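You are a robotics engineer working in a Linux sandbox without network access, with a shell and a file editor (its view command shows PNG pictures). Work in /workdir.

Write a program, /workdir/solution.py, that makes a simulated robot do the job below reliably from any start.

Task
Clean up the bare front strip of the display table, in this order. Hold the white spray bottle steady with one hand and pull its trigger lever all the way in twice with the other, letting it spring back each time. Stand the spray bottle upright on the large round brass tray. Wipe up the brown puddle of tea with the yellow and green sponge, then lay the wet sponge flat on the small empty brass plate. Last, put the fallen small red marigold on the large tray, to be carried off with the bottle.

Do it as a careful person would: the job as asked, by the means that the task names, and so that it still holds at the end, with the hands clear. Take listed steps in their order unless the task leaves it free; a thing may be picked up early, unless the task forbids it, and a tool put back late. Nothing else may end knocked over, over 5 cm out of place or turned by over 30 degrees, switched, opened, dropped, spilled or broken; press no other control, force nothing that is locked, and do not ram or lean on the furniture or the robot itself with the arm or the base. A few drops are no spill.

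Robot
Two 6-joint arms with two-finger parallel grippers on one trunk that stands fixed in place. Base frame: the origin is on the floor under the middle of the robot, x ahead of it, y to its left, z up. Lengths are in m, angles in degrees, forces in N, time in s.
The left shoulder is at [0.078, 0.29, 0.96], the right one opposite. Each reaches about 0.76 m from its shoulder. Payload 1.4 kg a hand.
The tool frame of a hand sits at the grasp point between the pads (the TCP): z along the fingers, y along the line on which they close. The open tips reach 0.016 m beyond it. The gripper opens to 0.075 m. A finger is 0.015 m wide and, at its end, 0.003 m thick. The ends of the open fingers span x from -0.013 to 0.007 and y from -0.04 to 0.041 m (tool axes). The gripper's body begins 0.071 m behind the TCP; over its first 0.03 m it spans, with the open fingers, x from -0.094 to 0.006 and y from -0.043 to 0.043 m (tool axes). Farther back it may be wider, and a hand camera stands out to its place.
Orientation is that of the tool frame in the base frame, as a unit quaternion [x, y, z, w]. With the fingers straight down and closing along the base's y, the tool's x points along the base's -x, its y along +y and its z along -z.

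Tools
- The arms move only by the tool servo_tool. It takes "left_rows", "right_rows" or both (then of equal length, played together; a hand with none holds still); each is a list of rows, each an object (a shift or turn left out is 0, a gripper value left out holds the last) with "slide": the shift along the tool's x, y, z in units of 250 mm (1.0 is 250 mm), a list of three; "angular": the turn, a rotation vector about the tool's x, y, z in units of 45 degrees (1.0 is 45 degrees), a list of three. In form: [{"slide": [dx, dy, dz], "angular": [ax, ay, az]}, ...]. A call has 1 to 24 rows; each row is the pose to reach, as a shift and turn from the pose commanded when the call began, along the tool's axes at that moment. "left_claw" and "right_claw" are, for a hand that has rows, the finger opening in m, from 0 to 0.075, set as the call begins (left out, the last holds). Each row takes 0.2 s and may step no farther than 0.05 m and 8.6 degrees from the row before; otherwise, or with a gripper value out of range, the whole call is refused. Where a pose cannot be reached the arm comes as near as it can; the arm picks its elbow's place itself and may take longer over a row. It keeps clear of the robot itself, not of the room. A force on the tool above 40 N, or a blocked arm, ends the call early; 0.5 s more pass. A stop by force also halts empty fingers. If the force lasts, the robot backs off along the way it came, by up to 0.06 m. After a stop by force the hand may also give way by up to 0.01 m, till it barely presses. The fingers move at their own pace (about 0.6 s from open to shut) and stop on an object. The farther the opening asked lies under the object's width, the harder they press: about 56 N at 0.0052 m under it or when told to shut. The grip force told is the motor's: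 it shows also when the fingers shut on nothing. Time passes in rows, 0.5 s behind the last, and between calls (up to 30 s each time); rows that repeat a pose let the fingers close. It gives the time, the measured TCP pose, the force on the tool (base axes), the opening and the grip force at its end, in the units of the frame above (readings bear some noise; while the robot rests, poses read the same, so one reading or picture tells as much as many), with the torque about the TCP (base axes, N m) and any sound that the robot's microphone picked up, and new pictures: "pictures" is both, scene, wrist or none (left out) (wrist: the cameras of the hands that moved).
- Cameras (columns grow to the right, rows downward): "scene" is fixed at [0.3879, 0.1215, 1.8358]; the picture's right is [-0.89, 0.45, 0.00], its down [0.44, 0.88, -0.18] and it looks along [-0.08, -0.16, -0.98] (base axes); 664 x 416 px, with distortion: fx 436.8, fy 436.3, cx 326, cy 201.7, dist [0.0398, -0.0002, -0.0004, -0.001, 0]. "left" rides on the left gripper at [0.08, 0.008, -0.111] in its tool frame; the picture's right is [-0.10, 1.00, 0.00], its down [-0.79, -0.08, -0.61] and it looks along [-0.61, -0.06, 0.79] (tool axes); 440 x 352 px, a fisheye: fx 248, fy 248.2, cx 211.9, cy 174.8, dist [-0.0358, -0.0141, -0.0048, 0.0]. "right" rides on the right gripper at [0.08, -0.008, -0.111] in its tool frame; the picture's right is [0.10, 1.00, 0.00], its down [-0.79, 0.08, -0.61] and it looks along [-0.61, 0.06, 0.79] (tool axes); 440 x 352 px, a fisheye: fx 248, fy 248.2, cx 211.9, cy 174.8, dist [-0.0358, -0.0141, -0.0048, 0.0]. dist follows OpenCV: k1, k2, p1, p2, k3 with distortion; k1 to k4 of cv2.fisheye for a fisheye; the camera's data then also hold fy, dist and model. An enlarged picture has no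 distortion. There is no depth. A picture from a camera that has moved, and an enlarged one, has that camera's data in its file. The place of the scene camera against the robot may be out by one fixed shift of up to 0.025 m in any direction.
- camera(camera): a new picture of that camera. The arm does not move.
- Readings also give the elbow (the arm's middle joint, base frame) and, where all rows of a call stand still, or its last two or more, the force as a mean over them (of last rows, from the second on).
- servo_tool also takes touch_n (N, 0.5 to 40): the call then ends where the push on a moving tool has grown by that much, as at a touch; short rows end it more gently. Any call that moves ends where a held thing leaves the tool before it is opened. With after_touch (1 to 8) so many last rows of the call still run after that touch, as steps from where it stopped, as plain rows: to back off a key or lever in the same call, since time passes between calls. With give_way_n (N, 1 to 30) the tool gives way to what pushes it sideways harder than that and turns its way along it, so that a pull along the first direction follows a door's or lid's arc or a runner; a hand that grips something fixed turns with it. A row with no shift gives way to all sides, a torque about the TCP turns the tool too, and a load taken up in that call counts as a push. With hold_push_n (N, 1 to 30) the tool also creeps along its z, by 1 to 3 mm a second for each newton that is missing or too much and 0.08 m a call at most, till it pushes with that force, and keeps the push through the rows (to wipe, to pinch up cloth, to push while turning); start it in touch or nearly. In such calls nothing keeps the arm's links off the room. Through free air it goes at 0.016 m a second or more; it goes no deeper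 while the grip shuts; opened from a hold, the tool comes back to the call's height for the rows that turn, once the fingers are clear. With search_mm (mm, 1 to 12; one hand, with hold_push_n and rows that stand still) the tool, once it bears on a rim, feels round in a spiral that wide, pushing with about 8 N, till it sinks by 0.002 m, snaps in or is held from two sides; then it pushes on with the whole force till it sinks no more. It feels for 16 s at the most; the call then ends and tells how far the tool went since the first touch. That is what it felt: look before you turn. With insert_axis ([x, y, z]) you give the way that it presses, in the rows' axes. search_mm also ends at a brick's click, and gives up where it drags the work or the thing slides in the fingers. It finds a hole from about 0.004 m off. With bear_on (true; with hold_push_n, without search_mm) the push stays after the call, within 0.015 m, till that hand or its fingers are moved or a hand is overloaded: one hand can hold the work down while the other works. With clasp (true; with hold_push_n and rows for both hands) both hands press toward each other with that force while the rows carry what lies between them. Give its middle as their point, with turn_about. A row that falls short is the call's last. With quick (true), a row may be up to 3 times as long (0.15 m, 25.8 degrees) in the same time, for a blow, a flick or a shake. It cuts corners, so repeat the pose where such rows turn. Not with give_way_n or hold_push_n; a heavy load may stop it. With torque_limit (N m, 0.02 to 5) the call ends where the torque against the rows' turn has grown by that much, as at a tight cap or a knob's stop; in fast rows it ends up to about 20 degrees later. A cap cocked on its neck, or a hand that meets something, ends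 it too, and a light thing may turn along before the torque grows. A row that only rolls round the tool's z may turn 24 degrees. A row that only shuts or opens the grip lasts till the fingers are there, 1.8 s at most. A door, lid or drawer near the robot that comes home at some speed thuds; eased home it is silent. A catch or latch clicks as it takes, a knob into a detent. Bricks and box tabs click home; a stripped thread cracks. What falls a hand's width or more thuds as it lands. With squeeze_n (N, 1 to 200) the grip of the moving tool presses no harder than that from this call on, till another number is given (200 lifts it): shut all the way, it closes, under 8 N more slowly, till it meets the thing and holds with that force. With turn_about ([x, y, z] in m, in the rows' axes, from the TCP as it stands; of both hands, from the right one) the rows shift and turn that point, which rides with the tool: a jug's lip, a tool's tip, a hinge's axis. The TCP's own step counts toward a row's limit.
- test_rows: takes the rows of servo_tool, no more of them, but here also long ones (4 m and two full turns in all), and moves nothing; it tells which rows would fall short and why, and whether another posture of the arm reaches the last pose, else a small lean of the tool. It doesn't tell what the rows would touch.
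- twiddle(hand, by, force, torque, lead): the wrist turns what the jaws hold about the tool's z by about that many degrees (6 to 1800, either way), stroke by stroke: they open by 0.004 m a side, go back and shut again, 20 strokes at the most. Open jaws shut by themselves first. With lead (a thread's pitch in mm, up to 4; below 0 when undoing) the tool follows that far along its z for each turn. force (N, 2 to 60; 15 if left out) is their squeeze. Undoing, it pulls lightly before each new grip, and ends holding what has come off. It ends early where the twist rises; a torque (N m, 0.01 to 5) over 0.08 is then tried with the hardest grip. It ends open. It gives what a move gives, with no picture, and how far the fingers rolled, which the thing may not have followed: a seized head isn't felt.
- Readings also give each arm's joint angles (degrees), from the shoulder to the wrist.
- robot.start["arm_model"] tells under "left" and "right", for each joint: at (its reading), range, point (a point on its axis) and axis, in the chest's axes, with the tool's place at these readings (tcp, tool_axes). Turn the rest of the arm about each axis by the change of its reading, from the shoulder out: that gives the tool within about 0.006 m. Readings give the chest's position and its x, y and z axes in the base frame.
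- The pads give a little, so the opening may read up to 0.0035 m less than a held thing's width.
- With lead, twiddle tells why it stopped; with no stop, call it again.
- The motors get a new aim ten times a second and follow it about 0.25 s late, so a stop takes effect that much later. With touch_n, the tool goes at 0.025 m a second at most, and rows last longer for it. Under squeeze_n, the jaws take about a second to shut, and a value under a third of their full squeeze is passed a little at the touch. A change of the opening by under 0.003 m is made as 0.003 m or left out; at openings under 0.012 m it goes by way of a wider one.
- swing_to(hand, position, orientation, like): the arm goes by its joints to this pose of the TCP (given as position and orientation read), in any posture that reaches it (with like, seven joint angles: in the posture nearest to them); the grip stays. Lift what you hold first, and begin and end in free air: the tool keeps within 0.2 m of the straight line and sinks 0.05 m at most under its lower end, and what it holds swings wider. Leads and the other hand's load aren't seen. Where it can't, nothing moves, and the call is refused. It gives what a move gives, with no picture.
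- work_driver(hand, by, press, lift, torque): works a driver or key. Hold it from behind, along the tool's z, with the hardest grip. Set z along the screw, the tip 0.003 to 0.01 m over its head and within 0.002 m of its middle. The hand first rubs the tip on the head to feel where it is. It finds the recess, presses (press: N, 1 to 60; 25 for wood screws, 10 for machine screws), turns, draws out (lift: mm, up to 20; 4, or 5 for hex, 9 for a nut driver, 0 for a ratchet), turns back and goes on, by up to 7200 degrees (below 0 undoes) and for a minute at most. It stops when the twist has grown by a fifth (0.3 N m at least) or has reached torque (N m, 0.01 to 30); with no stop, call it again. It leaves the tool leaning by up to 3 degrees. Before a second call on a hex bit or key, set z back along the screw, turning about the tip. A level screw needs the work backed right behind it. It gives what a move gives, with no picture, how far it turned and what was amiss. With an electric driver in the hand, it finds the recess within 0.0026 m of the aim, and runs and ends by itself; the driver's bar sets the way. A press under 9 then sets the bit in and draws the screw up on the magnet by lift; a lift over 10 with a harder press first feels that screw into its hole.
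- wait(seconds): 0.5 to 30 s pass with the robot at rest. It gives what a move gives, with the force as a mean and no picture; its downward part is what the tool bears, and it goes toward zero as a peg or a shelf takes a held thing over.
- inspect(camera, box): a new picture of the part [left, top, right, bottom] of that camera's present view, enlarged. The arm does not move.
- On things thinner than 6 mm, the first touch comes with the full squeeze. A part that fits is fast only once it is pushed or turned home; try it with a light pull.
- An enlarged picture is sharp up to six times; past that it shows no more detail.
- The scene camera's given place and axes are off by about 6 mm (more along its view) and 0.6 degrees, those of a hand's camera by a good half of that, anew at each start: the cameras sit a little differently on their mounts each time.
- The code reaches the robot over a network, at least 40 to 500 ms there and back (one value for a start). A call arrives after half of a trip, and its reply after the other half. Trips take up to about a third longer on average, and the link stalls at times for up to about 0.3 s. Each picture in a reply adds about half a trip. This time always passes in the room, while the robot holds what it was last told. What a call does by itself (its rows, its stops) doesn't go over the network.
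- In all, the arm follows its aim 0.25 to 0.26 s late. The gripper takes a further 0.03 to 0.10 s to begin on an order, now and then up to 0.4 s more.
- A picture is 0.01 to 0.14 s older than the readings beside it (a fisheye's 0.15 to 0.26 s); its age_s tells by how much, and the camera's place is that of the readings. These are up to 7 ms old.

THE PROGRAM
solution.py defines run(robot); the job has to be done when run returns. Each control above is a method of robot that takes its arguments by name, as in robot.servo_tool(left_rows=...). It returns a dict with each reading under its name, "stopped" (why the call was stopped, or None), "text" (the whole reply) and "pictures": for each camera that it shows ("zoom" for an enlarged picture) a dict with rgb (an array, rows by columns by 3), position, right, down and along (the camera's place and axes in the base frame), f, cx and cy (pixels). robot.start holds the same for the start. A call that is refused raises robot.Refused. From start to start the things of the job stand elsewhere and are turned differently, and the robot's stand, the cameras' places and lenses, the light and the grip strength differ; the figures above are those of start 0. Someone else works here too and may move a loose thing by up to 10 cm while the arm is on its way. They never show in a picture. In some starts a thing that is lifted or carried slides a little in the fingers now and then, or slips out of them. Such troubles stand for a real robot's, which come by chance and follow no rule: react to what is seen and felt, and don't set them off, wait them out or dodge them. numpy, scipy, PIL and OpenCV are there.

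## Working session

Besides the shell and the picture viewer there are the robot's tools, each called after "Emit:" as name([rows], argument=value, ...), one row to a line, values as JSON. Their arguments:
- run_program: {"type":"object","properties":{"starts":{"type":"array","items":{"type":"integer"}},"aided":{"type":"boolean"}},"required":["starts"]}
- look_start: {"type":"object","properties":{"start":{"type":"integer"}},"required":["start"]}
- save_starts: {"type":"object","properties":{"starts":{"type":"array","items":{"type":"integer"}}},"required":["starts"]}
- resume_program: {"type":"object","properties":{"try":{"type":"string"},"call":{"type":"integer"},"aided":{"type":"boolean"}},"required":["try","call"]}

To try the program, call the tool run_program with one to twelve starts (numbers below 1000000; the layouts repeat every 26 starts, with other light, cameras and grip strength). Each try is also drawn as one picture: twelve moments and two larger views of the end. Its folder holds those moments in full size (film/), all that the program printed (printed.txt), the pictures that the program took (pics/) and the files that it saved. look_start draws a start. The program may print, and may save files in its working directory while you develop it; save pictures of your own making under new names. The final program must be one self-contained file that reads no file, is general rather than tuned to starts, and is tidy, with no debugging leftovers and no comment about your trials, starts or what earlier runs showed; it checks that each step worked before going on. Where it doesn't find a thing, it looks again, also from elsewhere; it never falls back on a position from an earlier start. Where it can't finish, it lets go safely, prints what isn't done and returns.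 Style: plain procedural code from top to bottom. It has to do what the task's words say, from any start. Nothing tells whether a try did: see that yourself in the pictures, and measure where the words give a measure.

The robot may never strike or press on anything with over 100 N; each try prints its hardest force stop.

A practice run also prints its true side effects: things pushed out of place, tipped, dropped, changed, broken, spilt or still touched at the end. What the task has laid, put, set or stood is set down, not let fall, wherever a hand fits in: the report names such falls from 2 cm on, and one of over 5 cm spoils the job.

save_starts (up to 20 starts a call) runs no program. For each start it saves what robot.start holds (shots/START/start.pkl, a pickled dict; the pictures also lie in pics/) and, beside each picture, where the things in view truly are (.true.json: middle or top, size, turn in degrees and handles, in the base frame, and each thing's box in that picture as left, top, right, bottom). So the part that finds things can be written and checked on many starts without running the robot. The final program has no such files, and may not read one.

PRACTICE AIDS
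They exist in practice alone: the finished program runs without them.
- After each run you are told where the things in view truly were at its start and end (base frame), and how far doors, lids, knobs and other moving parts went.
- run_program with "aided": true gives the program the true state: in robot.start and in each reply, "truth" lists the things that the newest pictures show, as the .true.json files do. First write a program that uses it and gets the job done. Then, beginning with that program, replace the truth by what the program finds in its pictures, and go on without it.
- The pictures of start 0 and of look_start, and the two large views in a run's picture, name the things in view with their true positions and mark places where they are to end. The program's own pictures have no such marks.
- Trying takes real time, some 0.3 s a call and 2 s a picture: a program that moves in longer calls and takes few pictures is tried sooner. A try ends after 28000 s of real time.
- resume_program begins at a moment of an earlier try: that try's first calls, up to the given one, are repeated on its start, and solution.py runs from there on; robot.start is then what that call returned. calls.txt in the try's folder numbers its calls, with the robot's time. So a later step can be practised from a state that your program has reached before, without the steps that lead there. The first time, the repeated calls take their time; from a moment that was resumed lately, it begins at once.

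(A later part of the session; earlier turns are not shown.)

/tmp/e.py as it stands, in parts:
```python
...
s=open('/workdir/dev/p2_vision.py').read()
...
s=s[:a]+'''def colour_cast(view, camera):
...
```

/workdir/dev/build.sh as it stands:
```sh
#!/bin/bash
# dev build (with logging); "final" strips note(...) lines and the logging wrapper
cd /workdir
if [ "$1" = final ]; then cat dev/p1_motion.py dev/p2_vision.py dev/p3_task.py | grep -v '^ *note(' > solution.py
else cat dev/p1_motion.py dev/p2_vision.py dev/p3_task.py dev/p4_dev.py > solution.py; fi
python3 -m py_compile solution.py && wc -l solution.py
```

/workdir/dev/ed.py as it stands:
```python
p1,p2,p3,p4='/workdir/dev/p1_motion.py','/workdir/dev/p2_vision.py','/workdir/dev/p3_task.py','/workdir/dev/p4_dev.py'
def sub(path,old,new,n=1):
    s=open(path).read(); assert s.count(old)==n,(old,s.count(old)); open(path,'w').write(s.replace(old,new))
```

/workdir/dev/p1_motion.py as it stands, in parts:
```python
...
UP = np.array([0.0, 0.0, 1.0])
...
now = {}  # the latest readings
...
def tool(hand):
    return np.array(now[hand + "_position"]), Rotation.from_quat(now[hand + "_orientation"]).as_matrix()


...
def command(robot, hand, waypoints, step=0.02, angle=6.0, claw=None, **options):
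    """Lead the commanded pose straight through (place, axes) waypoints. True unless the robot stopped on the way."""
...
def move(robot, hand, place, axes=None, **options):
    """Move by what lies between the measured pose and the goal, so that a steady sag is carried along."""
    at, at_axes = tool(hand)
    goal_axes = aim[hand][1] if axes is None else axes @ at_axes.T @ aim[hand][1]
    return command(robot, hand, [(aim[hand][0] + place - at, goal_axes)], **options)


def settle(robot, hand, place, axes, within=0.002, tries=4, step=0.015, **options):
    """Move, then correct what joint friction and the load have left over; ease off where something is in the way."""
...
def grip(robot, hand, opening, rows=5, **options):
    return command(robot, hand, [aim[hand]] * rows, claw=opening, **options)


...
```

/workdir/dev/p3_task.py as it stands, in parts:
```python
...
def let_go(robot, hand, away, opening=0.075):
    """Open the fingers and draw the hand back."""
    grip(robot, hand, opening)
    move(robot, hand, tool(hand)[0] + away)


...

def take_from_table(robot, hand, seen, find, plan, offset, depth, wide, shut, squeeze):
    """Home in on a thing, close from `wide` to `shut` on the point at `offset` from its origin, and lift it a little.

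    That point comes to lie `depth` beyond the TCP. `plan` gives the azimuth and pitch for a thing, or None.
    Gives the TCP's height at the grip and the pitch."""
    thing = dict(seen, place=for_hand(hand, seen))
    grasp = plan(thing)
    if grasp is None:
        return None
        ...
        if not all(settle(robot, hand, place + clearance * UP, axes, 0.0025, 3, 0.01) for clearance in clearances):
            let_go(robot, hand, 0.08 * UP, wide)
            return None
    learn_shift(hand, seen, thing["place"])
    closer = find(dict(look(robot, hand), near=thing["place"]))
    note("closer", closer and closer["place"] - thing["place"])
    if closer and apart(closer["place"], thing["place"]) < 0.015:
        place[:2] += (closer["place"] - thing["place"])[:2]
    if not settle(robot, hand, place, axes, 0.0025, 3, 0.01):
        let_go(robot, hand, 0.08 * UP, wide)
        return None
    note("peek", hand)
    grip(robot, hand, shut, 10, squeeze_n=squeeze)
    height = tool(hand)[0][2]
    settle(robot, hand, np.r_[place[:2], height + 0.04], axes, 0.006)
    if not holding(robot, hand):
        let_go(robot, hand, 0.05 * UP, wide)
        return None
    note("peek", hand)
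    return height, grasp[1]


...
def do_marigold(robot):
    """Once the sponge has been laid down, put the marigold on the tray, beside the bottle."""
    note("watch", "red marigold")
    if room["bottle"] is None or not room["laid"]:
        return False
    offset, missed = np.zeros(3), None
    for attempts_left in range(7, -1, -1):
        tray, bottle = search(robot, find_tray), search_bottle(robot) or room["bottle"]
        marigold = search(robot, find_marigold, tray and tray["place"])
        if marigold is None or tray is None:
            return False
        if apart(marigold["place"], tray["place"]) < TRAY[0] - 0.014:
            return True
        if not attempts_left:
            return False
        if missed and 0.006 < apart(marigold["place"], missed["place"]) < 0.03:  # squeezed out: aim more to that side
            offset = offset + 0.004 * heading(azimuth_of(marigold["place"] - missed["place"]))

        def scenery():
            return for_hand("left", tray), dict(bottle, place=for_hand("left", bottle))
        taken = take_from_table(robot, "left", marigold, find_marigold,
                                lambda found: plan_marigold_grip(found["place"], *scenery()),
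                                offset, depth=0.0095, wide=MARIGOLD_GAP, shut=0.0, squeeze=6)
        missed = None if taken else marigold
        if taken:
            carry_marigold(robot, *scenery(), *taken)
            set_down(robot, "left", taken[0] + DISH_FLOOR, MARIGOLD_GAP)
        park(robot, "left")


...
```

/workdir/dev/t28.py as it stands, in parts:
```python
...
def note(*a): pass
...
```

```bash
cd /workdir && for s in 2007 2008; do grep -n -A9 '# closer' runs/057_start$s/log.txt | tail -10 | cut -c1-230; echo; done; cat dev/t63.py
```

```text
167:   # closer [ 0.004  -0.0047  0.0005]
168-133 settle<take_from_table l n2 at [0.5022 0.081  0.76  ] err [-3.   3.2  0.1] sag [1 3 8] az -26.3 p 50.7 r 0.1 F [-7.4, 3.4, 5.8] gap 0.0557 0.1
169-134 settle<take_from_table l n1 at [0.5059 0.0784 0.762 ] err [0.8 0.6 2.2] sag [ 2  3 10] az -26.0 p 49.8 r 0.2 F [-1.0, 0.7, 2.7] gap 0.0557 0.0
170-135 note<take_from_table camera left T:red m [0.498, 0.08, 0.762] y121.0 t0 z0.75
171-136 grip<take_from_table l n10 at [0.5083 0.077  0.7599] err [ 2.4 -1.4 -2.1] sag [4 2 8] az -26.0 p 49.5 r 0.3 F [-3.2, 1.3, 4.7] gap 0.0236 5.7
172-137 settle<take_from_table l n3 at [0.5025 0.0782 0.7879] err [ -2.2   0.7 -12. ] sag [ 1  2 -4] az -26.3 p 50.4 r 0.0 F [0.7, -0.1, -2.4] gap 0.0236 6.2
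173-138 settle<take_from_table l n1 at [0.5023 0.0782 0.7973] err [-2.7  0.5 -2.6] sag [-1  3 -7] az -26.3 p 50.8 r 0.0 F [0.8, 0.4, -3.0] gap 0.0235 5.7
174-139 note<take_from_table camera left T:red m [0.493, 0.082, 0.799] y121.0 t4 z0.786
175-   # route (([0.4261 0.2209 0.77  ] 70) ([0.4466 0.2772 0.77  ] 70)) 0.02935
176-140 settle<carry l n17 at [0.4271 0.2166 0.816 ] err [ 1.7 -3.7  7.3] sag [ 0 -2  3] az 69.4 p 49.5 r -0.9 F [-2.8, 2.5, 0.0] gap 0.0235 5.4

173:   # closer [ 0.0036 -0.0002 -0.0006]
174-139 settle<take_from_table l n2 at [0.4647 0.1321 0.7725] err [-3.7  0.6  0.3] sag [1 0 8] az -22.7 p 50.5 r -0.1 F [-7.2, 3.0, 6.8] gap 0.0554 0.0
175-140 settle<take_from_table l n1 at [0.4651 0.1325 0.7725] err [-3.2  0.8  0.3] sag [-3  1  8] az -22.9 p 50.5 r 0.1 F [-5.5, 2.1, 7.2] gap 0.0554 0.0
176-141 settle<take_from_table l n1 at [0.4651 0.1318 0.7724] err [-3.2  0.2  0.2] sag [-6  1  8] az -22.9 p 50.7 r 0.1 F [-4.5, 2.6, 10.9] gap 0.0554 0.0
177-142 note<take_from_table camera left T:red m [0.466, 0.141, 0.762] y-131.0 t0 z0.75
178-143 grip<take_from_table l n10 at [0.4762 0.1279 0.7723] err [11.1 -3.9 -0.1] sag [ 5 -3  8] az -22.5 p 48.1 r 0.2 F [-0.6, -0.2, 2.3] gap 0.0225 7.3
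179-144 settle<take_from_table l n3 at [0.4616 0.1338 0.7995] err [ -5.8   1.8 -12.6] sag [-1 -1 -5] az -22.7 p 51.7 r 0.1 F [1.3, 0.1, -3.6] gap 0.0227 8.2
180-145 settle<take_from_table l n1 at [0.4673 0.1325 0.8124] err [-1.1  0.9  0.1] sag [-2  0 -5] az -22.6 p 50.4 r -0.2 F [0.4, 0.1, -2.6] gap 0.0227 7.9
181-146 note<take_from_table camera left T:red m [0.456, 0.139, 0.802] y-130.0 t8 z0.787
182-   # route (([0.3632 0.1679 0.7701] 60) ([0.3932 0.2198 0.7701] 60)) 0.03697

exec(open('/workdir/dev/h.py').read())
np.set_printoptions(precision=1)
rows=[];none=0;tot=0
for f in sorted(glob.glob('/workdir/runs/*/log.txt')):
    r=f.split('/')[-2]
    if int(r[:3])<int(sys.argv[1]) or int(r[:3]) in (40,41,43,44,45): continue
    t=open(f).read(); ms=list(re.finditer(r'(\d+) grip<take_from_table l .*? sag \[(.*?)\] az \S+ p (\S+) .* gap (\S+) \S+.*\n\d+ settle.* gap (\S+)',t))
    if not ms: continue
    D=load(r); tot+=1
    M=D[-1]['room']
    if M.get('left') is None or M.get('right') is None: print(r,'mount none',M.get('left'),M.get('right'))
    for m in ms[:2]:
        d=next(d for d in D if d['tag'].startswith(f'{int(m[1])-1} '))
        v=asview(d); place,axes,g=v['hand']
        raw=dict(v,position=list(d['pictures'].values())[0]['position'])
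        e=None; used=d['room'].get('left')
        best=e if e is not None else used
        if best is None: continue
        found=find_marigold(dict(raw,position=raw['position']+axes@best,near=place-0.008*UP))
        if not found: print(r,'not found'); continue
        rel=found['place']-place; az=azimuth_of(axes[:,2])
        rows.append((1000*rel@heading(az),1000*rel[2],1000*(axes.T@rel)[[0,2]],r,float(m[3]),m[2].split()[2],m[4],m[5],None if e is None else e*1000,None if used is None else used*1000))
rows.sort(key=lambda x:x[2][0])
for x in rows[:6]+rows[-12:]: print(f'{x[0]:.1f} {x[1]:.1f}',*x[2:])
A=np.array([[x[0],x[1],*x[2]] for x in rows if float(x[7])>0.01]);print(tot,len(A),A.mean(0),A.std(0),np.percentile(A,[2,98],axis=0))
print('miss',[(x[3],x[2]) for x in rows if float(x[7])<0.01])
```

```bash
cd /workdir && for d in runs/05[45]_start*; do echo -n "$(basename $d) "; grep 'grip<take_from_table l' $d/log.txt | sed -E 's/.*at (\[[^]]*\]).*sag (\[[^]]*\]).* F (\[[^]]*\]) gap ([0-9.]+).*/\1 sag \2 F \3 gap \4/' | tr '\n' ';'; echo; done
```

```text
054_start155 [ 0.5964 -0.0827  0.7662] sag [ 6  2 10] F [-0.1, 0.2, 2.2] gap 0.0232;
054_start163 [0.602  0.1058 0.7715] sag [ 2 -2  5] F [-1.4, 0.2, 1.5] gap 0.0232;
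054_start427 [0.5376 0.1149 0.7898] sag [ 0 -1  8] F [-1.2, 0.5, 1.9] gap 0.025;
054_start505 [0.5385 0.1107 0.7894] sag [3 0 7] F [-2.2, 0.6, 1.6] gap 0.0238;
054_start509 [0.5407 0.0499 0.7725] sag [ 4 -1 10] F [-0.4, 1.5, 1.5] gap 0.0233;
054_start510 [0.587  0.0435 0.7614] sag [-1  1  7] F [-4.4, 2.7, 1.8] gap 0.023;
054_start511 [0.4935 0.05   0.7661] sag [2 2 6] F [-1.7, 1.1, 1.2] gap 0.0196;
054_start512 [0.6272 0.0003 0.7661] sag [ 3 14 14] F [-3.1, 1.6, 6.6] gap 0.0214;
054_start513 [0.5015 0.0586 0.7801] sag [5 1 8] F [-0.8, 0.4, 1.2] gap 0.022;
054_start514 [0.5497 0.0514 0.7642] sag [-1 -3  7] F [-2.8, 1.4, 1.9] gap 0.0229;
054_start515 [0.572  0.1017 0.766 ] sag [0 1 4] F [-2.7, 1.2, 1.3] gap 0.0229;
054_start557 [0.5393 0.1106 0.79  ] sag [ 0 -5  6] F [0.5, 0.1, 1.9] gap 0.0235;
055_start505 [0.4863 0.1661 0.7902] sag [4 3 4] F [-1.5, 0.2, 2.3] gap 0.0235;
055_start514 [0.5462 0.054  0.7655] sag [ 0 -2  6] F [-4.6, 1.1, 1.2] gap 0.0221;
055_start516 [0.535  0.0911 0.769 ] sag [-1 -3  5] F [-2.5, 1.1, 1.8] gap 0.0231;
055_start517 [0.5738 0.0432 0.763 ] sag [-3 14 17] F [-12.8, 6.9, 9.8] gap 0.0234;
055_start518 [0.6549 0.0036 0.7691] sag [ 5  2 10] F [0.0, 1.2, 1.2] gap 0.0232;
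055_start519 [0.5719 0.0002 0.7657] sag [ 1 -2  5] F [-4.9, 2.8, 1.6] gap 0.0221;
055_start520 [0.415  0.0436 0.7752] sag [-1  0  5] F [-2.5, 1.2, 3.0] gap 0.0251;
055_start521 [0.516  0.0857 0.7732] sag [2 2 8] F [-3.7, 1.1, 1.3] gap 0.0241;
055_start522 [0.558  0.0739 0.7681] sag [4 2 9] F [0.0, 0.4, 2.6] gap 0.0232;
055_start523 [0.5145 0.0612 0.7639] sag [-1  0  4] F [-3.3, 1.9, 1.6] gap 0.025;
```

```bash
cd /workdir && cat > solution.py <<'E'
def show(r):
    print(r.get("time_s"), r["left_position"], r["left_contact_force"], r["left_moment"], r["left_finger_gap"], r["left_grip_force"], r.get("stopped"))


def run(robot):
    show(robot.start)
    print(robot.start["text"][:600])
    r = robot.servo_tool(left_rows=[{"slide": [0, 0, 0]}] * 10, left_claw=0.0, squeeze_n=6, pictures="wrist")
    show(r)
    print(r["text"][:400])
E
```

```text
(no output)
```

Emit:
resume_program(try="056_start2007", call=136)

```text
start 2007: the program ran to its end; ended at 227 s after 1 calls; force stops 1, the hardest at 40 N; side effects: none; picture: runs/058_start2007/film.png
truly, at the start (base frame, m): spray bottle middle [0.525, -0.03, 0.885], turned -78.0 degrees; spray bottle trigger middle [0.518, 0.006, 0.975], turned to -0.0 degrees (shut 0.0, open 20.0); large brass tray middle [0.464, 0.348, 0.76], turned 98.0 degrees; sponge middle [0.344, -0.047, 0.766]; empty brass plate middle [0.472, -0.207, 0.758], turned -112.0 degrees; red marigold middle [0.498, 0.08, 0.762], turned 121.0 degrees; carousel switch middle [0.674, -0.429, 0.802], turned to -0.0 degrees (shut 0.0, open 24.0); umbrella switch middle [0.674, -0.382, 0.802], turned to -0.0 degrees (shut 0.0, open 24.0); yellow sari doll middle [0.662, 0.051, 0.841], turned 90.0 degrees; lights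 switch middle [0.675, -0.476, 0.802], turned to 24.0 degrees (shut 0.0, open 24.0); swing switch middle [0.674, -0.335, 0.802], turned to -0.0 degrees (shut 0.0, open 24.0)
truly, at the end (base frame, m): spray bottle middle [0.459, 0.356, 0.889], turned -23.0 degrees; large brass tray middle [0.464, 0.348, 0.76], turned 98.0 degrees; sponge middle [0.479, -0.207, 0.77]; empty brass plate middle [0.472, -0.207, 0.758], turned -112.0 degrees; red marigold middle [0.451, 0.103, 0.762], turned 135.0 degrees; yellow sari doll middle [0.662, 0.051, 0.841], turned 90.0 degrees; clay dancer figurine middle [0.641, 0.387, 0.823], turned 2.0 degrees; small potted plant middle [0.643, -0.164, 0.825], turned -90.0 degrees; blue-frocked doll rider middle [0.856, 0.109, 0.868], turned to -0.0 degrees (shut -70.0, open 70.0); rose-frocked doll rider middle [0.856, 0.028, 0.868], turned to -0.0 degrees (shut -70.0, open 70.0)
truly, parts that move: spray bottle trigger turns from 0 (shut) to 20 (open) degrees: -0 at the start, -0 to 20 on the way, -0 at the end; carousel switch turns from 0 (shut) to 24 (open) degrees: -0 at the start, -0 to -0 on the way, -0 at the end; umbrella switch turns from 0 (shut) to 24 (open) degrees: -0 at the start, -0 to -0 on the way, -0 at the end; lights switch turns from 0 (shut) to 24 (open) degrees: 24 at the start, 24 to 24 on the way, 24 at the end; swing switch turns from 0 (shut) to 24 (open) degrees: -0 at the start, -0 to -0 on the way, -0 at the end; blue-frocked doll rider turns from -70 (shut) to 70 (open) degrees: -0 at the start, -0 to -0 on the way, -0 at the end; rose-frocked doll rider turns from -70 (shut) to 70 (open) degrees: -0 at the start, -0 to -0 on the way, -0 at the end; umbrella ride canopy turns from 0 (shut) to 360 (open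) degrees: -0 at the start, -0 to -0 on the way, -0 at the end
224.9 [0.454, 0.1034, 0.7598] [-11.7, 6.0, 14.3] [-0.15, -0.08, -0.12] 0.0557 0.0 None
time_s: 224.9
left_position: [0.454, 0.1034, 0.7598]
left_orientation: [0.214, 0.92, -0.073, 0.321]
left_contact_force: [-11.7, 6.0, 14.3]
left_moment: [-0.15, -0.08, -0.12]
left_finger_gap: 0.0557
left_grip_force: 0.0
left_joint angles: [26.6, 35.2, 0.0, 121.2, -14.8, 90.4, 0.3]
left_elbow: [0.214, 0.2231, 1.1759]
right_position: [0.1503, -0.492, 1.0712]
right_orientation: [0.517, 0.815, -0.135, 0.226]
right_contact_force: [0.3, -0.8, 1.6]
right_moment: [-0.02, -0.01, 0.06]
right_finger_gap: 0.0747
right_grip_force: 0.0
right_joint angles: [-65.6, -27.2, 0.0, 106.2, 70.6, 88.8, -0.5]
right_el
226.2 [0.4556, 0.1036, 0.7601] [0.4, -0.5, -0.4] [-0.03, 0.01, -0.01] 0.0496 0.0 stopped in row 1 (left hand): the force on the tool passed its limit at 40 N (the readings are from after the stop); the commanded pose is now the measured one
time_s: 226.2
left_position: [0.4556, 0.1036, 0.7601]
left_orientation: [0.213, 0.919, -0.072, 0.324]
left_contact_force: [0.4, -0.5, -0.4]
left_mean force: [-11.36, 5.51, 13.76]
left_moment: [-0.03, 0.01, -0.01]
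left_finger_gap: 0.0496
left_grip_force: 0.0
left_joint angles: [26.6, 35.3, 0.0, 121.2, -15.2, 90.6, 0.3]
left_elbow: [0.214, 0.2231, 1.1759]
right_position: [0.1505, -0.492, 1.0712]
rig
```

```bash
cd /workdir && cat > dev/t70.py <<'E'
# forces/sags in the last descent of take_from_table
import re,glob,sys,numpy as np
np.set_printoptions(precision=1,suppress=True,linewidth=200)
def vec(s): return np.array([float(x) for x in s.replace(',',' ').split()])
pat=re.compile(r'^\d+ (\w+)<take_from_table (\w) n\d+ at \[(.*?)\] err \[(.*?)\] sag \[(.*?)\].* F \[(.*?)\] gap (\S+)')
free={'l':[],'r':[]}; last={'l':[],'r':[]}
for f in sorted(glob.glob('/workdir/runs/*/log.txt')):
    r=f.split('/')[-2]
    if int(r[:3])<int(sys.argv[1]): continue
    after=False; seq=[]; before=None
    for l in open(f):
        if '# closer' in l: after=True; seq=[]; free[before[0]].append(before[1]); continue
        m=pat.match(l)
        if not m: continue
        e=(vec(m[4]),vec(m[5]),vec(m[6]))
        if m[1]=='grip' and after:
            last[m[2]].append((r,seq,e)); after=False
        elif after: seq.append(e)
        before=(m[2],e)
for h in 'lr':
    F=np.array([x[2] for x in free[h]]);S=np.array([x[1] for x in free[h]])
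    print(h,len(F),'free F',F.mean(0),F.std(0),np.sort(np.linalg.norm(F,axis=1))[-6:],'Fz',np.sort(F[:,2])[-6:],'sag',S.mean(0),np.sort(S[:,2])[-6:])
    print(' before grip |F|',np.sort([np.linalg.norm(x[1][-1][2]) for x in last[h]]))
    print(' first |F|',np.sort([np.linalg.norm(x[1][0][2]) for x in last[h]]))
    print(' first err',np.mean([x[1][0][0] for x in last[h]],0),np.std([x[1][0][0] for x in last[h]],0),'tries',np.bincount([len(x[1]) for x in last[h]]))
    print(' shift in grip',np.sort([np.linalg.norm(x[2][0]) for x in last[h]]))
    for r,seq,e in sorted(last[h],key=lambda x:-np.linalg.norm(x[1][-1][2]))[:4]:
        print('  ',r,*[f'err{a} F{c} |' for a,b,c in seq])
E
python3 dev/t70.py 54
```

```text
Traceback (most recent call last):
  File "/workdir/dev/t70.py", line 12, in <module>
    if '# closer' in l: after=True; seq=[]; free[before[0]].append(before[1]); continue
                                                 ~~~~~~^^^
TypeError: 'NoneType' object is not subscriptable
```

```bash
cd /workdir && grep -B3 -A4 '# closer' runs/054_start155/log.txt | cut -c1-200 | head -12; sed -i 's/(\\w+)<take_from_table (\\w)/(\\w+)<\\S+ (\\w)/' dev/t70.py && python3 dev/t70.py 54
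```

```text
103 settle<<genexpr> r n2 at [ 0.4019 -0.0728  0.7914] err [ 0.5 -0.6  0.5] sag [3 3 7] az 1.1 p 70.2 r 0.0 F [-0.7, 0.2, 1.9] gap 0.075 0.0
   # shift right [0.0046 0.0152 0.    ]
104 look<take_from_table camera right T:spong [0.406, -0.076, 0.766] yNone tNone z0
   # closer [-0.0003 -0.0009 -0.0012]
105 settle<take_from_table r n2 at [ 0.4013 -0.0737  0.7755] err [ 0.3 -0.6 -1.4] sag [4 2 5] az 1.0 p 70.1 r -0.1 F [0.3, -0.5, 2.0] gap 0.075 0.0
106 note<take_from_table camera right T:spong [0.406, -0.076, 0.766] yNone tNone z0
107 grip<take_from_table r n10 at [ 0.4011 -0.0736  0.7754] err [-0.2  0.1 -0.1] sag [3 2 5] az 1.1 p 70.1 r 0.0 F [-0.2, 0.3, 2.7] gap 0.0508 5.4
108 settle<take_from_table r n3 at [ 0.3948 -0.0779  0.8028] err [ -5.6  -4.3 -12.6] sag [-3 -2 -7] az 0.8 p 71.5 r -0.9 F [0.0, 0.4, -1.9] gap 0.0508 5.2
--
185 settle<<genexpr> l n1 at [ 0.5904 -0.0798  0.7829] err [-0.3 -0.9  0.9] sag [ 5  3 12] az -35.5 p 44.8 r -0.1 F [1.9, -1.4, 2.1] gap 0.0559 0.1
   # shift left [ 0.0131  0.0028 -0.    ]
186 look<take_from_table camera left T:red m [0.584, -0.071, 0.762] y140.0 t0 z0.75
l 24 free F [-0.6  0.5  1.8] [1.9 1.2 0.8] [3.4 3.5 4.1 4.3 4.9 5.6] Fz [2.1 2.5 2.6 2.7 3.3 3.4] sag [ 2.7 -0.3  8. ] [10. 10. 10. 11. 12. 12.]
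 before grip |F| [ 1.4  1.5  1.6  2.   2.1  2.4  2.9  3.   3.   3.4  4.3  4.6  4.7  4.9  5.9  6.   6.9  7.4  8.   8.3  9.4 10.6 12.1 17.2]
 first |F| [ 1.6  2.4  2.9  3.   3.   3.2  3.3  4.3  4.4  4.6  4.7  5.9  6.   6.4  6.5  7.3  7.4  8.3  8.8  9.4  9.7 10.  10.3 10.6]
 first err [-2.2  1.  -0.2] [1.7 1.5 1.2] tries [ 0 11  9  4]
 shift in grip [ 0.3  0.4  0.5  0.6  0.8  1.   1.1  1.1  1.2  1.8  1.8  2.   2.   2.2  2.3  2.8  3.4  3.5  3.5  3.7  5.9  6.5  8.6 11.8]
   055_start517 err[-4.8  3.8  2.7] F[-4.   3.2  3.9] | err[-4.5  3.3  2.3] F[-8.5  4.2  8.9] | err[-4.1  3.   2.3] F[-11.8   6.   11. ] |
   057_start2008 err[-3.7  0.6  0.3] F[-7.2  3.   6.8] | err[-3.2  0.8  0.3] F[-5.5  2.1  7.2] | err[-3.2  0.2  0.2] F[-4.5  2.6 10.9] |
   054_start155 err[-0.4 -0.9 -1.6] F[-7.9  6.7  2.3] |
   054_start515 err[-1.1  1.3  0. ] F[-8.1  3.7  2.9] |
r 24 free F [-0.3 -0.1  2. ] [1.4 0.7 1. ] [3.3 3.4 3.5 3.5 4.1 4.2] Fz [2.7 2.9 3.1 3.1 3.4 4.2] sag [3.  0.4 6.4] [ 8.  8.  8.  9. 10. 10.]
 before grip |F| [1.  1.6 2.1 2.1 2.1 2.2 2.2 2.2 2.3 2.4 2.4 2.5 2.5 2.5 2.6 2.6 2.7 2.7 3.  3.1 3.1 3.2 3.3 3.4]
 first |F| [1.6 2.1 2.1 2.1 2.2 2.2 2.2 2.3 2.4 2.4 2.5 2.5 2.5 2.6 2.6 2.7 3.  3.  3.1 3.1 3.2 3.3 3.4 6.9]
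 first err [ 0.1 -0.  -0.1] [0.8 1.2 1.3] tries [ 0 22  1  1]
 shift in grip [0.1 0.1 0.1 0.1 0.2 0.3 0.3 0.4 0.4 0.5 0.5 0.5 0.5 0.6 0.6 0.9 1.  1.  1.  1.  1.2 1.5 1.8 2. ]
   054_start515 err[-0.9 -0.8 -0.8] F[-1.  -1.9  2.6] |
   055_start514 err[-0.2 -1.3 -1.7] F[ 2.7  1.7 -1. ] |
   055_start519 err[0.2 1.3 0.3] F[2.7 1.5 0.7] |
   054_start505 err[ 0.2 -0.3 -0.3] F[0.9 0.5 2.9] |
```

```bash
cd /workdir && python3 - <<'E'
exec(open('/workdir/dev/ed.py').read())
sub(p3,'''def take_from_table(robot, hand, seen''','''def sink_to(robot, hand, place, axes):
    """Settle just over a low place and come straight down to it, easing off if the fingertips meet the table first."""
    if not settle(robot, hand, place + 0.007 * UP, axes, 0.002, 3, 0.01):
        return False
    free = np.array(now[hand + "_contact_force"])
    for _ in range(3):
        arrived = move(robot, hand, place, axes, step=0.004)
        if np.linalg.norm(now[hand + "_contact_force"] - free) > 5:
            return command(robot, hand, [tool(hand)])
        if not arrived or np.linalg.norm(tool(hand)[0] - place) < 0.0025:
            break
    return arrived


def take_from_table(robot, hand, seen''')
sub(p3,'''    if not settle(robot, hand, place, axes, 0.0025, 3, 0.01):
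        let_go(robot, hand, 0.08 * UP, wide)
        return None
    note("peek", hand)
    grip(robot, hand, shut, 10, squeeze_n=squeeze)
''','''    if not sink_to(robot, hand, place, axes):
        let_go(robot, hand, 0.08 * UP, wide)
        return None
    note("peek", hand)
    if not grip(robot, hand, shut, 10, squeeze_n=squeeze):
        grip(robot, hand, shut, 10)
''')
sub(p3,'offset, missed = np.zeros(3), None','offset, missed = 0.002 * UP, None')
E
dev/build.sh
```

```text
1511 solution.py
```

Emit:
run_program(starts=[2007,2008,517,505,512,155,515,2011], aided=true)

```text
start 2007: the program ran to its end; ended at 296 s after 188 calls; force stops 0; side effects: none; picture: runs/059_start2007/film.png
truly, at the start (base frame, m): spray bottle middle [0.525, -0.03, 0.885], turned -78.0 degrees; spray bottle trigger middle [0.518, 0.006, 0.975], turned to -0.0 degrees (shut 0.0, open 20.0); large brass tray middle [0.464, 0.348, 0.76], turned 98.0 degrees; sponge middle [0.344, -0.047, 0.766]; empty brass plate middle [0.472, -0.207, 0.758], turned -112.0 degrees; red marigold middle [0.498, 0.08, 0.762], turned 121.0 degrees; carousel switch middle [0.674, -0.429, 0.802], turned to -0.0 degrees (shut 0.0, open 24.0); umbrella switch middle [0.674, -0.382, 0.802], turned to -0.0 degrees (shut 0.0, open 24.0); yellow sari doll middle [0.662, 0.051, 0.841], turned 90.0 degrees; lights switch middle [0.675, -0.476, 0.802], turned to 24.0 degrees (shut 0.0, open 24.0); swing switch middle [0.674, -0.335, 0.802], turned to -0.0 degrees (shut 0.0, open 24.0)
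truly, at the end (base frame, m): spray bottle middle [0.457, 0.356, 0.889], turned -23.0 degrees; spray bottle trigger middle [0.423, 0.37, 0.979], turned to -0.0 degrees (shut 0.0, open 20.0); large brass tray middle [0.464, 0.348, 0.76], turned 98.0 degrees; sponge middle [0.474, -0.206, 0.77]; empty brass plate middle [0.472, -0.207, 0.758], turned -112.0 degrees; red marigold middle [0.437, 0.275, 0.766], turned -140.0 degrees
truly, parts that move: spray bottle trigger turns from 0 (shut) to 20 (open) degrees: -0 at the start, -0 to 20 on the way, -0 at the end; carousel switch turns from 0 (shut) to 24 (open) degrees: -0 at the start, -0 to -0 on the way, -0 at the end; umbrella switch turns from 0 (shut) to 24 (open) degrees: -0 at the start, -0 to -0 on the way, -0 at the end; lights switch turns from 0 (shut) to 24 (open) degrees: 24 at the start, 24 to 24 on the way, 24 at the end; swing switch turns from 0 (shut) to 24 (open) degrees: -0 at the start, -0 to -0 on the way, -0 at the end; blue-frocked doll rider turns from -70 (shut) to 70 (open) degrees: -0 at the start, -0 to -0 on the way, -0 at the end; rose-frocked doll rider turns from -70 (shut) to 70 (open) degrees: -0 at the start, -0 to -0 on the way, -0 at the end; umbrella ride canopy turns from 0 (shut) to 360 (open) degrees: -0 at the start, -0 to -0 on the way, -0 at the end
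The whole job is done.

start 2008: the program ran to its end; ended at 286 s after 204 calls; force stops 0; side effects: none; picture: runs/059_start2008/film.png
truly, at the start (base frame, m): spray bottle middle [0.473, -0.026, 0.885], turned 29.0 degrees; spray bottle trigger middle [0.441, -0.044, 0.975], turned to -0.0 degrees (shut 0.0, open 20.0); large brass tray middle [0.415, 0.302, 0.76], turned -3.0 degrees; sponge middle [0.355, -0.05, 0.766]; empty brass plate middle [0.416, -0.277, 0.758], turned 169.0 degrees; red marigold middle [0.466, 0.141, 0.762], turned -131.0 degrees; yellow sari doll middle [0.642, 0.018, 0.841], turned 90.0 degrees; clay dancer figurine middle [0.591, 0.387, 0.823], turned 2.0 degrees; small potted plant middle [0.623, -0.197, 0.825], turned -90.0 degrees
truly, at the end (base frame, m): spray bottle middle [0.418, 0.301, 0.889], turned -30.0 degrees; large brass tray middle [0.415, 0.302, 0.76], turned -3.0 degrees; sponge middle [0.419, -0.277, 0.77]; empty brass plate middle [0.416, -0.277, 0.758], turned 169.0 degrees; red marigold middle [0.376, 0.229, 0.766], turned -51.0 degrees
truly, parts that move: spray bottle trigger turns from 0 (shut) to 20 (open) degrees: -0 at the start, -0 to 20 on the way, -0 at the end; swing switch turns from 0 (shut) to 24 (open) degrees: -0 at the start, -0 to -0 on the way, -0 at the end; canopy tassel turns from -60 (shut) to 60 (open) degrees: 0 at the start, 0 to 0 on the way, -0 at the end; rose-frocked doll rider turns from -70 (shut) to 70 (open) degrees: -0 at the start, -0 to -0 on the way, -0 at the end; umbrella switch turns from 0 (shut) to 24 (open) degrees: -0 at the start, -0 to -0 on the way, -0 at the end; canopy tassel turns from -60 (shut) to 60 (open) degrees: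 0 at the start, 0 to 0 on the way, 0 at the end; blue-frocked doll rider turns from -70 (shut) to 70 (open) degrees: -0 at the start, -0 to -0 on the way, -0 at the end; canopy tassel turns from -60 (shut) to 60 (open) degrees: 0 at the start, 0 to 0 on the way, 0 at the end
The whole job is done.

start 517: the program ran to its end; ended at 254 s after 174 calls; force stops 0; side effects: none; picture: runs/059_start517/film.png
truly, at the start (base frame, m): spray bottle middle [0.5, -0.038, 0.885], turned -90.0 degrees; spray bottle trigger middle [0.5, -0.001, 0.975], turned to -0.0 degrees (shut 0.0, open 20.0); large brass tray middle [0.432, 0.326, 0.76], turned -141.0 degrees; sponge middle [0.385, -0.043, 0.766]; empty brass plate middle [0.416, -0.26, 0.758], turned -18.0 degrees; red marigold middle [0.563, 0.04, 0.762], turned -111.0 degrees; carousel switch middle [0.674, -0.429, 0.802], turned to -0.0 degrees (shut 0.0, open 24.0); umbrella switch middle [0.674, -0.382, 0.802], turned to -0.0 degrees (shut 0.0, open 24.0); lights switch middle [0.675, -0.476, 0.802], turned to 24.0 degrees (shut 0.0, open 24.0)
truly, at the end (base frame, m): spray bottle middle [0.432, 0.331, 0.889], turned -29.0 degrees; spray bottle trigger middle [0.4, 0.349, 0.979], turned to -0.0 degrees (shut 0.0, open 20.0); large brass tray middle [0.432, 0.326, 0.76], turned -141.0 degrees; sponge middle [0.423, -0.26, 0.77]; empty brass plate middle [0.416, -0.26, 0.758], turned -18.0 degrees; red marigold middle [0.392, 0.259, 0.766], turned -24.0 degrees
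truly, parts that move: spray bottle trigger turns from 0 (shut) to 20 (open) degrees: -0 at the start, -0 to 20 on the way, -0 at the end; carousel switch turns from 0 (shut) to 24 (open) degrees: -0 at the start, -0 to -0 on the way, -0 at the end; umbrella switch turns from 0 (shut) to 24 (open) degrees: -0 at the start, -0 to -0 on the way, -0 at the end; lights switch turns from 0 (shut) to 24 (open) degrees: 24 at the start, 24 to 24 on the way, 24 at the end; blue-frocked doll rider turns from -70 (shut) to 70 (open) degrees: -0 at the start, -0 to -0 on the way, -0 at the end; rose-frocked doll rider turns from -70 (shut) to 70 (open) degrees: -0 at the start, -0 to -0 on the way, -0 at the end; umbrella ride canopy turns from 0 (shut) to 360 (open) degrees: -0 at the start, -0 to -0 on the way, -0 at the end; canopy tassel turns from -60 (shut) to 60 (open) degrees: 0 at the start, 0 to 0 on the way, 0 at the end
The whole job is done.

start 505: the program ran to its end; ended at 296 s after 197 calls; force stops 0; side effects: none; picture: runs/059_start505/film.png
truly, at the start (base frame, m): spray bottle middle [0.583, -0.057, 0.885], turned -178.0 degrees; spray bottle trigger middle [0.62, -0.055, 0.975], turned to -0.0 degrees (shut 0.0, open 20.0); large brass tray middle [0.494, 0.349, 0.76], turned -172.0 degrees; sponge middle [0.455, -0.109, 0.766]; empty brass plate middle [0.478, -0.334, 0.758], turned 114.0 degrees; red marigold middle [0.537, 0.125, 0.762], turned 38.0 degrees; yellow sari doll middle [0.697, 0.001, 0.841], turned 90.0 degrees
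truly, at the end (base frame, m): spray bottle middle [0.499, 0.322, 0.889], turned 158.0 degrees; spray bottle trigger middle [0.534, 0.309, 0.979], turned to -0.0 degrees (shut 0.0, open 20.0); large brass tray middle [0.494, 0.349, 0.76], turned -172.0 degrees; sponge middle [0.48, -0.335, 0.77]; empty brass plate middle [0.478, -0.334, 0.758], turned 114.0 degrees; red marigold middle [0.432, 0.393, 0.766], turned 13.0 degrees
truly, parts that move: spray bottle trigger turns from 0 (shut) to 20 (open) degrees: -0 at the start, -0 to 20 on the way, -0 at the end; rose-frocked doll rider turns from -70 (shut) to 70 (open) degrees: -0 at the start, -0 to -0 on the way, -0 at the end; canopy tassel turns from -60 (shut) to 60 (open) degrees: 0 at the start, 0 to 0 on the way, 0 at the end; canopy tassel turns from -60 (shut) to 60 (open) degrees: 0 at the start, 0 to 0 on the way, 0 at the end; swing switch turns from 0 (shut) to 24 (open) degrees: -0 at the start, -0 to -0 on the way, -0 at the end; blue-frocked doll rider turns from -70 (shut) to 70 (open) degrees: -0 at the start, -0 to -0 on the way, -0 at the end; canopy tassel turns from -60 (shut) to 60 (open) degrees: 0 at the start, 0 to 0 on the way, 0 at the end; umbrella ride canopy turns from 0 (shut) to 360 (open) degrees: -0 at the start, -0 to -0 on the way, -0 at the end
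The whole job is done.

start 512: the program ran to its end; ended at 214 s after 177 calls; force stops 0; side effects: none; picture: runs/059_start512/film.png
truly, at the start (base frame, m): spray bottle middle [0.576, -0.085, 0.885], turned -22.0 degrees; spray bottle trigger middle [0.542, -0.072, 0.975], turned to -0.0 degrees (shut 0.0, open 20.0); large brass tray middle [0.49, 0.208, 0.76], turned 83.0 degrees; sponge middle [0.405, -0.168, 0.766]; empty brass plate middle [0.499, -0.36, 0.758], turned -151.0 degrees; red marigold middle [0.609, 0.0, 0.762], turned -111.0 degrees
truly, at the end (base frame, m): spray bottle middle [0.498, 0.226, 0.889], turned -42.0 degrees; large brass tray middle [0.49, 0.208, 0.76], turned 83.0 degrees; sponge middle [0.508, -0.361, 0.77]; empty brass plate middle [0.499, -0.36, 0.758], turned -151.0 degrees; red marigold middle [0.468, 0.141, 0.766], turned -46.0 degrees
truly, parts that move: spray bottle trigger turns from 0 (shut) to 20 (open) degrees: -0 at the start, -0 to 20 on the way, -0 at the end; canopy tassel turns from -60 (shut) to 60 (open) degrees: 0 at the start, 0 to 0 on the way, 0 at the end; canopy tassel turns from -60 (shut) to 60 (open) degrees: 0 at the start, 0 to 0 on the way, 0 at the end; rose-frocked doll rider turns from -70 (shut) to 70 (open) degrees: -0 at the start, -0 to -0 on the way, -0 at the end; blue-frocked doll rider turns from -70 (shut) to 70 (open) degrees: -0 at the start, -0 to -0 on the way, -0 at the end; umbrella ride canopy turns from 0 (shut) to 360 (open) degrees: -0 at the start, -0 to -0 on the way, -0 at the end; canopy tassel turns from -60 (shut) to 60 (open) degrees: 0 at the start, 0 to 0 on the way, 0 at the end; swing switch turns from 0 (shut) to 24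 (open) degrees: -0 at the start, -0 to -0 on the way, -0 at the end
The whole job is done.

start 155: the program ran to its end; ended at 236 s after 205 calls; force stops 0; side effects: none; picture: runs/059_start155/film.png
truly, at the start (base frame, m): spray bottle middle [0.578, -0.109, 0.885], turned -160.0 degrees; spray bottle trigger middle [0.613, -0.097, 0.975], turned to -0.0 degrees (shut 0.0, open 20.0); large brass tray middle [0.475, 0.253, 0.76], turned -64.0 degrees; sponge middle [0.406, -0.076, 0.766]; empty brass plate middle [0.553, -0.313, 0.758], turned 35.0 degrees; red marigold middle [0.563, 0.007, 0.762], turned 142.0 degrees
truly, at the end (base frame, m): spray bottle middle [0.482, 0.266, 0.889], turned 143.0 degrees; spray bottle trigger middle [0.511, 0.243, 0.979], turned to -0.0 degrees (shut 0.0, open 20.0); large brass tray middle [0.475, 0.253, 0.76], turned -65.0 degrees; sponge middle [0.558, -0.315, 0.77]; empty brass plate middle [0.553, -0.313, 0.758], turned 35.0 degrees; red marigold middle [0.428, 0.191, 0.766], turned -137.0 degrees
truly, parts that move: spray bottle trigger turns from 0 (shut) to 20 (open) degrees: -0 at the start, -0 to 20 on the way, -0 at the end; swing switch turns from 0 (shut) to 24 (open) degrees: -0 at the start, -0 to -0 on the way, -0 at the end; umbrella switch turns from 0 (shut) to 24 (open) degrees: -0 at the start, -0 to -0 on the way, -0 at the end; canopy tassel turns from -60 (shut) to 60 (open) degrees: 0 at the start, 0 to 0 on the way, 0 at the end; rose-frocked doll rider turns from -70 (shut) to 70 (open) degrees: -0 at the start, -0 to -0 on the way, -0 at the end; canopy tassel turns from -60 (shut) to 60 (open) degrees: 0 at the start, 0 to 0 on the way, 0 at the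 end; blue-frocked doll rider turns from -70 (shut) to 70 (open) degrees: -0 at the start, -0 to -0 on the way, -0 at the end; umbrella ride canopy turns from 0 (shut) to 360 (open) degrees: -0 at the start, -0 to -0 on the way, -0 at the end
The whole job is done.

start 515: the program ran to its end; ended at 217 s after 170 calls; force stops 0; side effects: none; picture: runs/059_start515/film.png
truly, at the start (base frame, m): spray bottle middle [0.601, -0.006, 0.885], turned 102.0 degrees; large brass tray middle [0.462, 0.255, 0.76], turned -94.0 degrees; sponge middle [0.41, -0.266, 0.766]; empty brass plate middle [0.569, -0.297, 0.758], turned 103.0 degrees; red marigold middle [0.561, 0.101, 0.762], turned -81.0 degrees
truly, at the end (base frame, m): spray bottle middle [0.464, 0.249, 0.889], turned 143.0 degrees; spray bottle trigger middle [0.493, 0.227, 0.979], turned to -0.0 degrees (shut 0.0, open 20.0); large brass tray middle [0.462, 0.255, 0.76], turned -94.0 degrees; sponge middle [0.569, -0.297, 0.77]; empty brass plate middle [0.569, -0.297, 0.758], turned 103.0 degrees; red marigold middle [0.409, 0.192, 0.766], turned -26.0 degrees
truly, parts that move: rose-frocked doll rider turns from -70 (shut) to 70 (open) degrees: -0 at the start, -0 to -0 on the way, -0 at the end; blue-frocked doll rider turns from -70 (shut) to 70 (open) degrees: -0 at the start, -0 to -0 on the way, -0 at the end; umbrella ride canopy turns from 0 (shut) to 360 (open) degrees: -0 at the start, -0 to -0 on the way, -0 at the end; black-hatted doll rider turns from -70 (shut) to 70 (open) degrees: 0 at the start, 0 to 0 on the way, 0 at the end; canopy tassel turns from -60 (shut) to 60 (open) degrees: 0 at the start, 0 to 0 on the way, 0 at the end; canopy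 tassel turns from -60 (shut) to 60 (open) degrees: -0 at the start, -0 to -0 on the way, -0 at the end; canopy tassel turns from -60 (shut) to 60 (open) degrees: 0 at the start, 0 to 0 on the way, 0 at the end; floral-frocked doll rider turns from -70 (shut) to 70 (open) degrees: -0 at the start, -0 to -0 on the way, -0 at the end
The whole job is done.

start 2011: the program ran to its end; ended at 256 s after 205 calls; force stops 0; side effects: none; picture: runs/059_start2011/film.png
truly, at the start (base frame, m): spray bottle middle [0.625, -0.103, 0.885], turned 27.0 degrees; spray bottle trigger middle [0.592, -0.12, 0.975], turned to -0.0 degrees (shut 0.0, open 20.0); large brass tray middle [0.507, 0.299, 0.76], turned 114.0 degrees; sponge middle [0.47, -0.1, 0.766]; empty brass plate middle [0.584, -0.272, 0.758], turned 13.0 degrees; red marigold middle [0.628, 0.009, 0.762], turned 48.0 degrees
truly, at the end (base frame, m): spray bottle middle [0.514, 0.322, 0.889], turned -31.0 degrees; spray bottle trigger middle [0.482, 0.34, 0.979], turned to -0.0 degrees (shut 0.0, open 20.0); large brass tray middle [0.507, 0.299, 0.76], turned 114.0 degrees; sponge middle [0.591, -0.273, 0.77]; empty brass plate middle [0.584, -0.272, 0.758], turned 13.0 degrees; red marigold middle [0.479, 0.244, 0.766], turned 131.0 degrees
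truly, parts that move: spray bottle trigger turns from 0 (shut) to 20 (open) degrees: -0 at the start, -0 to 20 on the way, -0 at the end; swing switch turns from 0 (shut) to 24 (open) degrees: -0 at the start, -0 to -0 on the way, -0 at the end; umbrella switch turns from 0 (shut) to 24 (open) degrees: -0 at the start, -0 to -0 on the way, -0 at the end; carousel switch turns from 0 (shut) to 24 (open) degrees: -0 at the start, -0 to -0 on the way, -0 at the end; canopy tassel turns from -60 (shut) to 60 (open) degrees: 0 at the start, 0 to 0 on the way, 0 at the end; canopy tassel turns from -60 (shut) to 60 (open) degrees: 0 at the start, 0 to 0 on the way, 0 at the end; rose-frocked doll rider turns from -70 (shut) to 70 (open) degrees: -0 at the start, -0 to -0 on the way, -0 at the end; blue-frocked doll rider turns from -70 (shut) to 70 (open) degrees: -0 at the start, -0 to -0 on the way, -0 at the end
The whole job is done.
```

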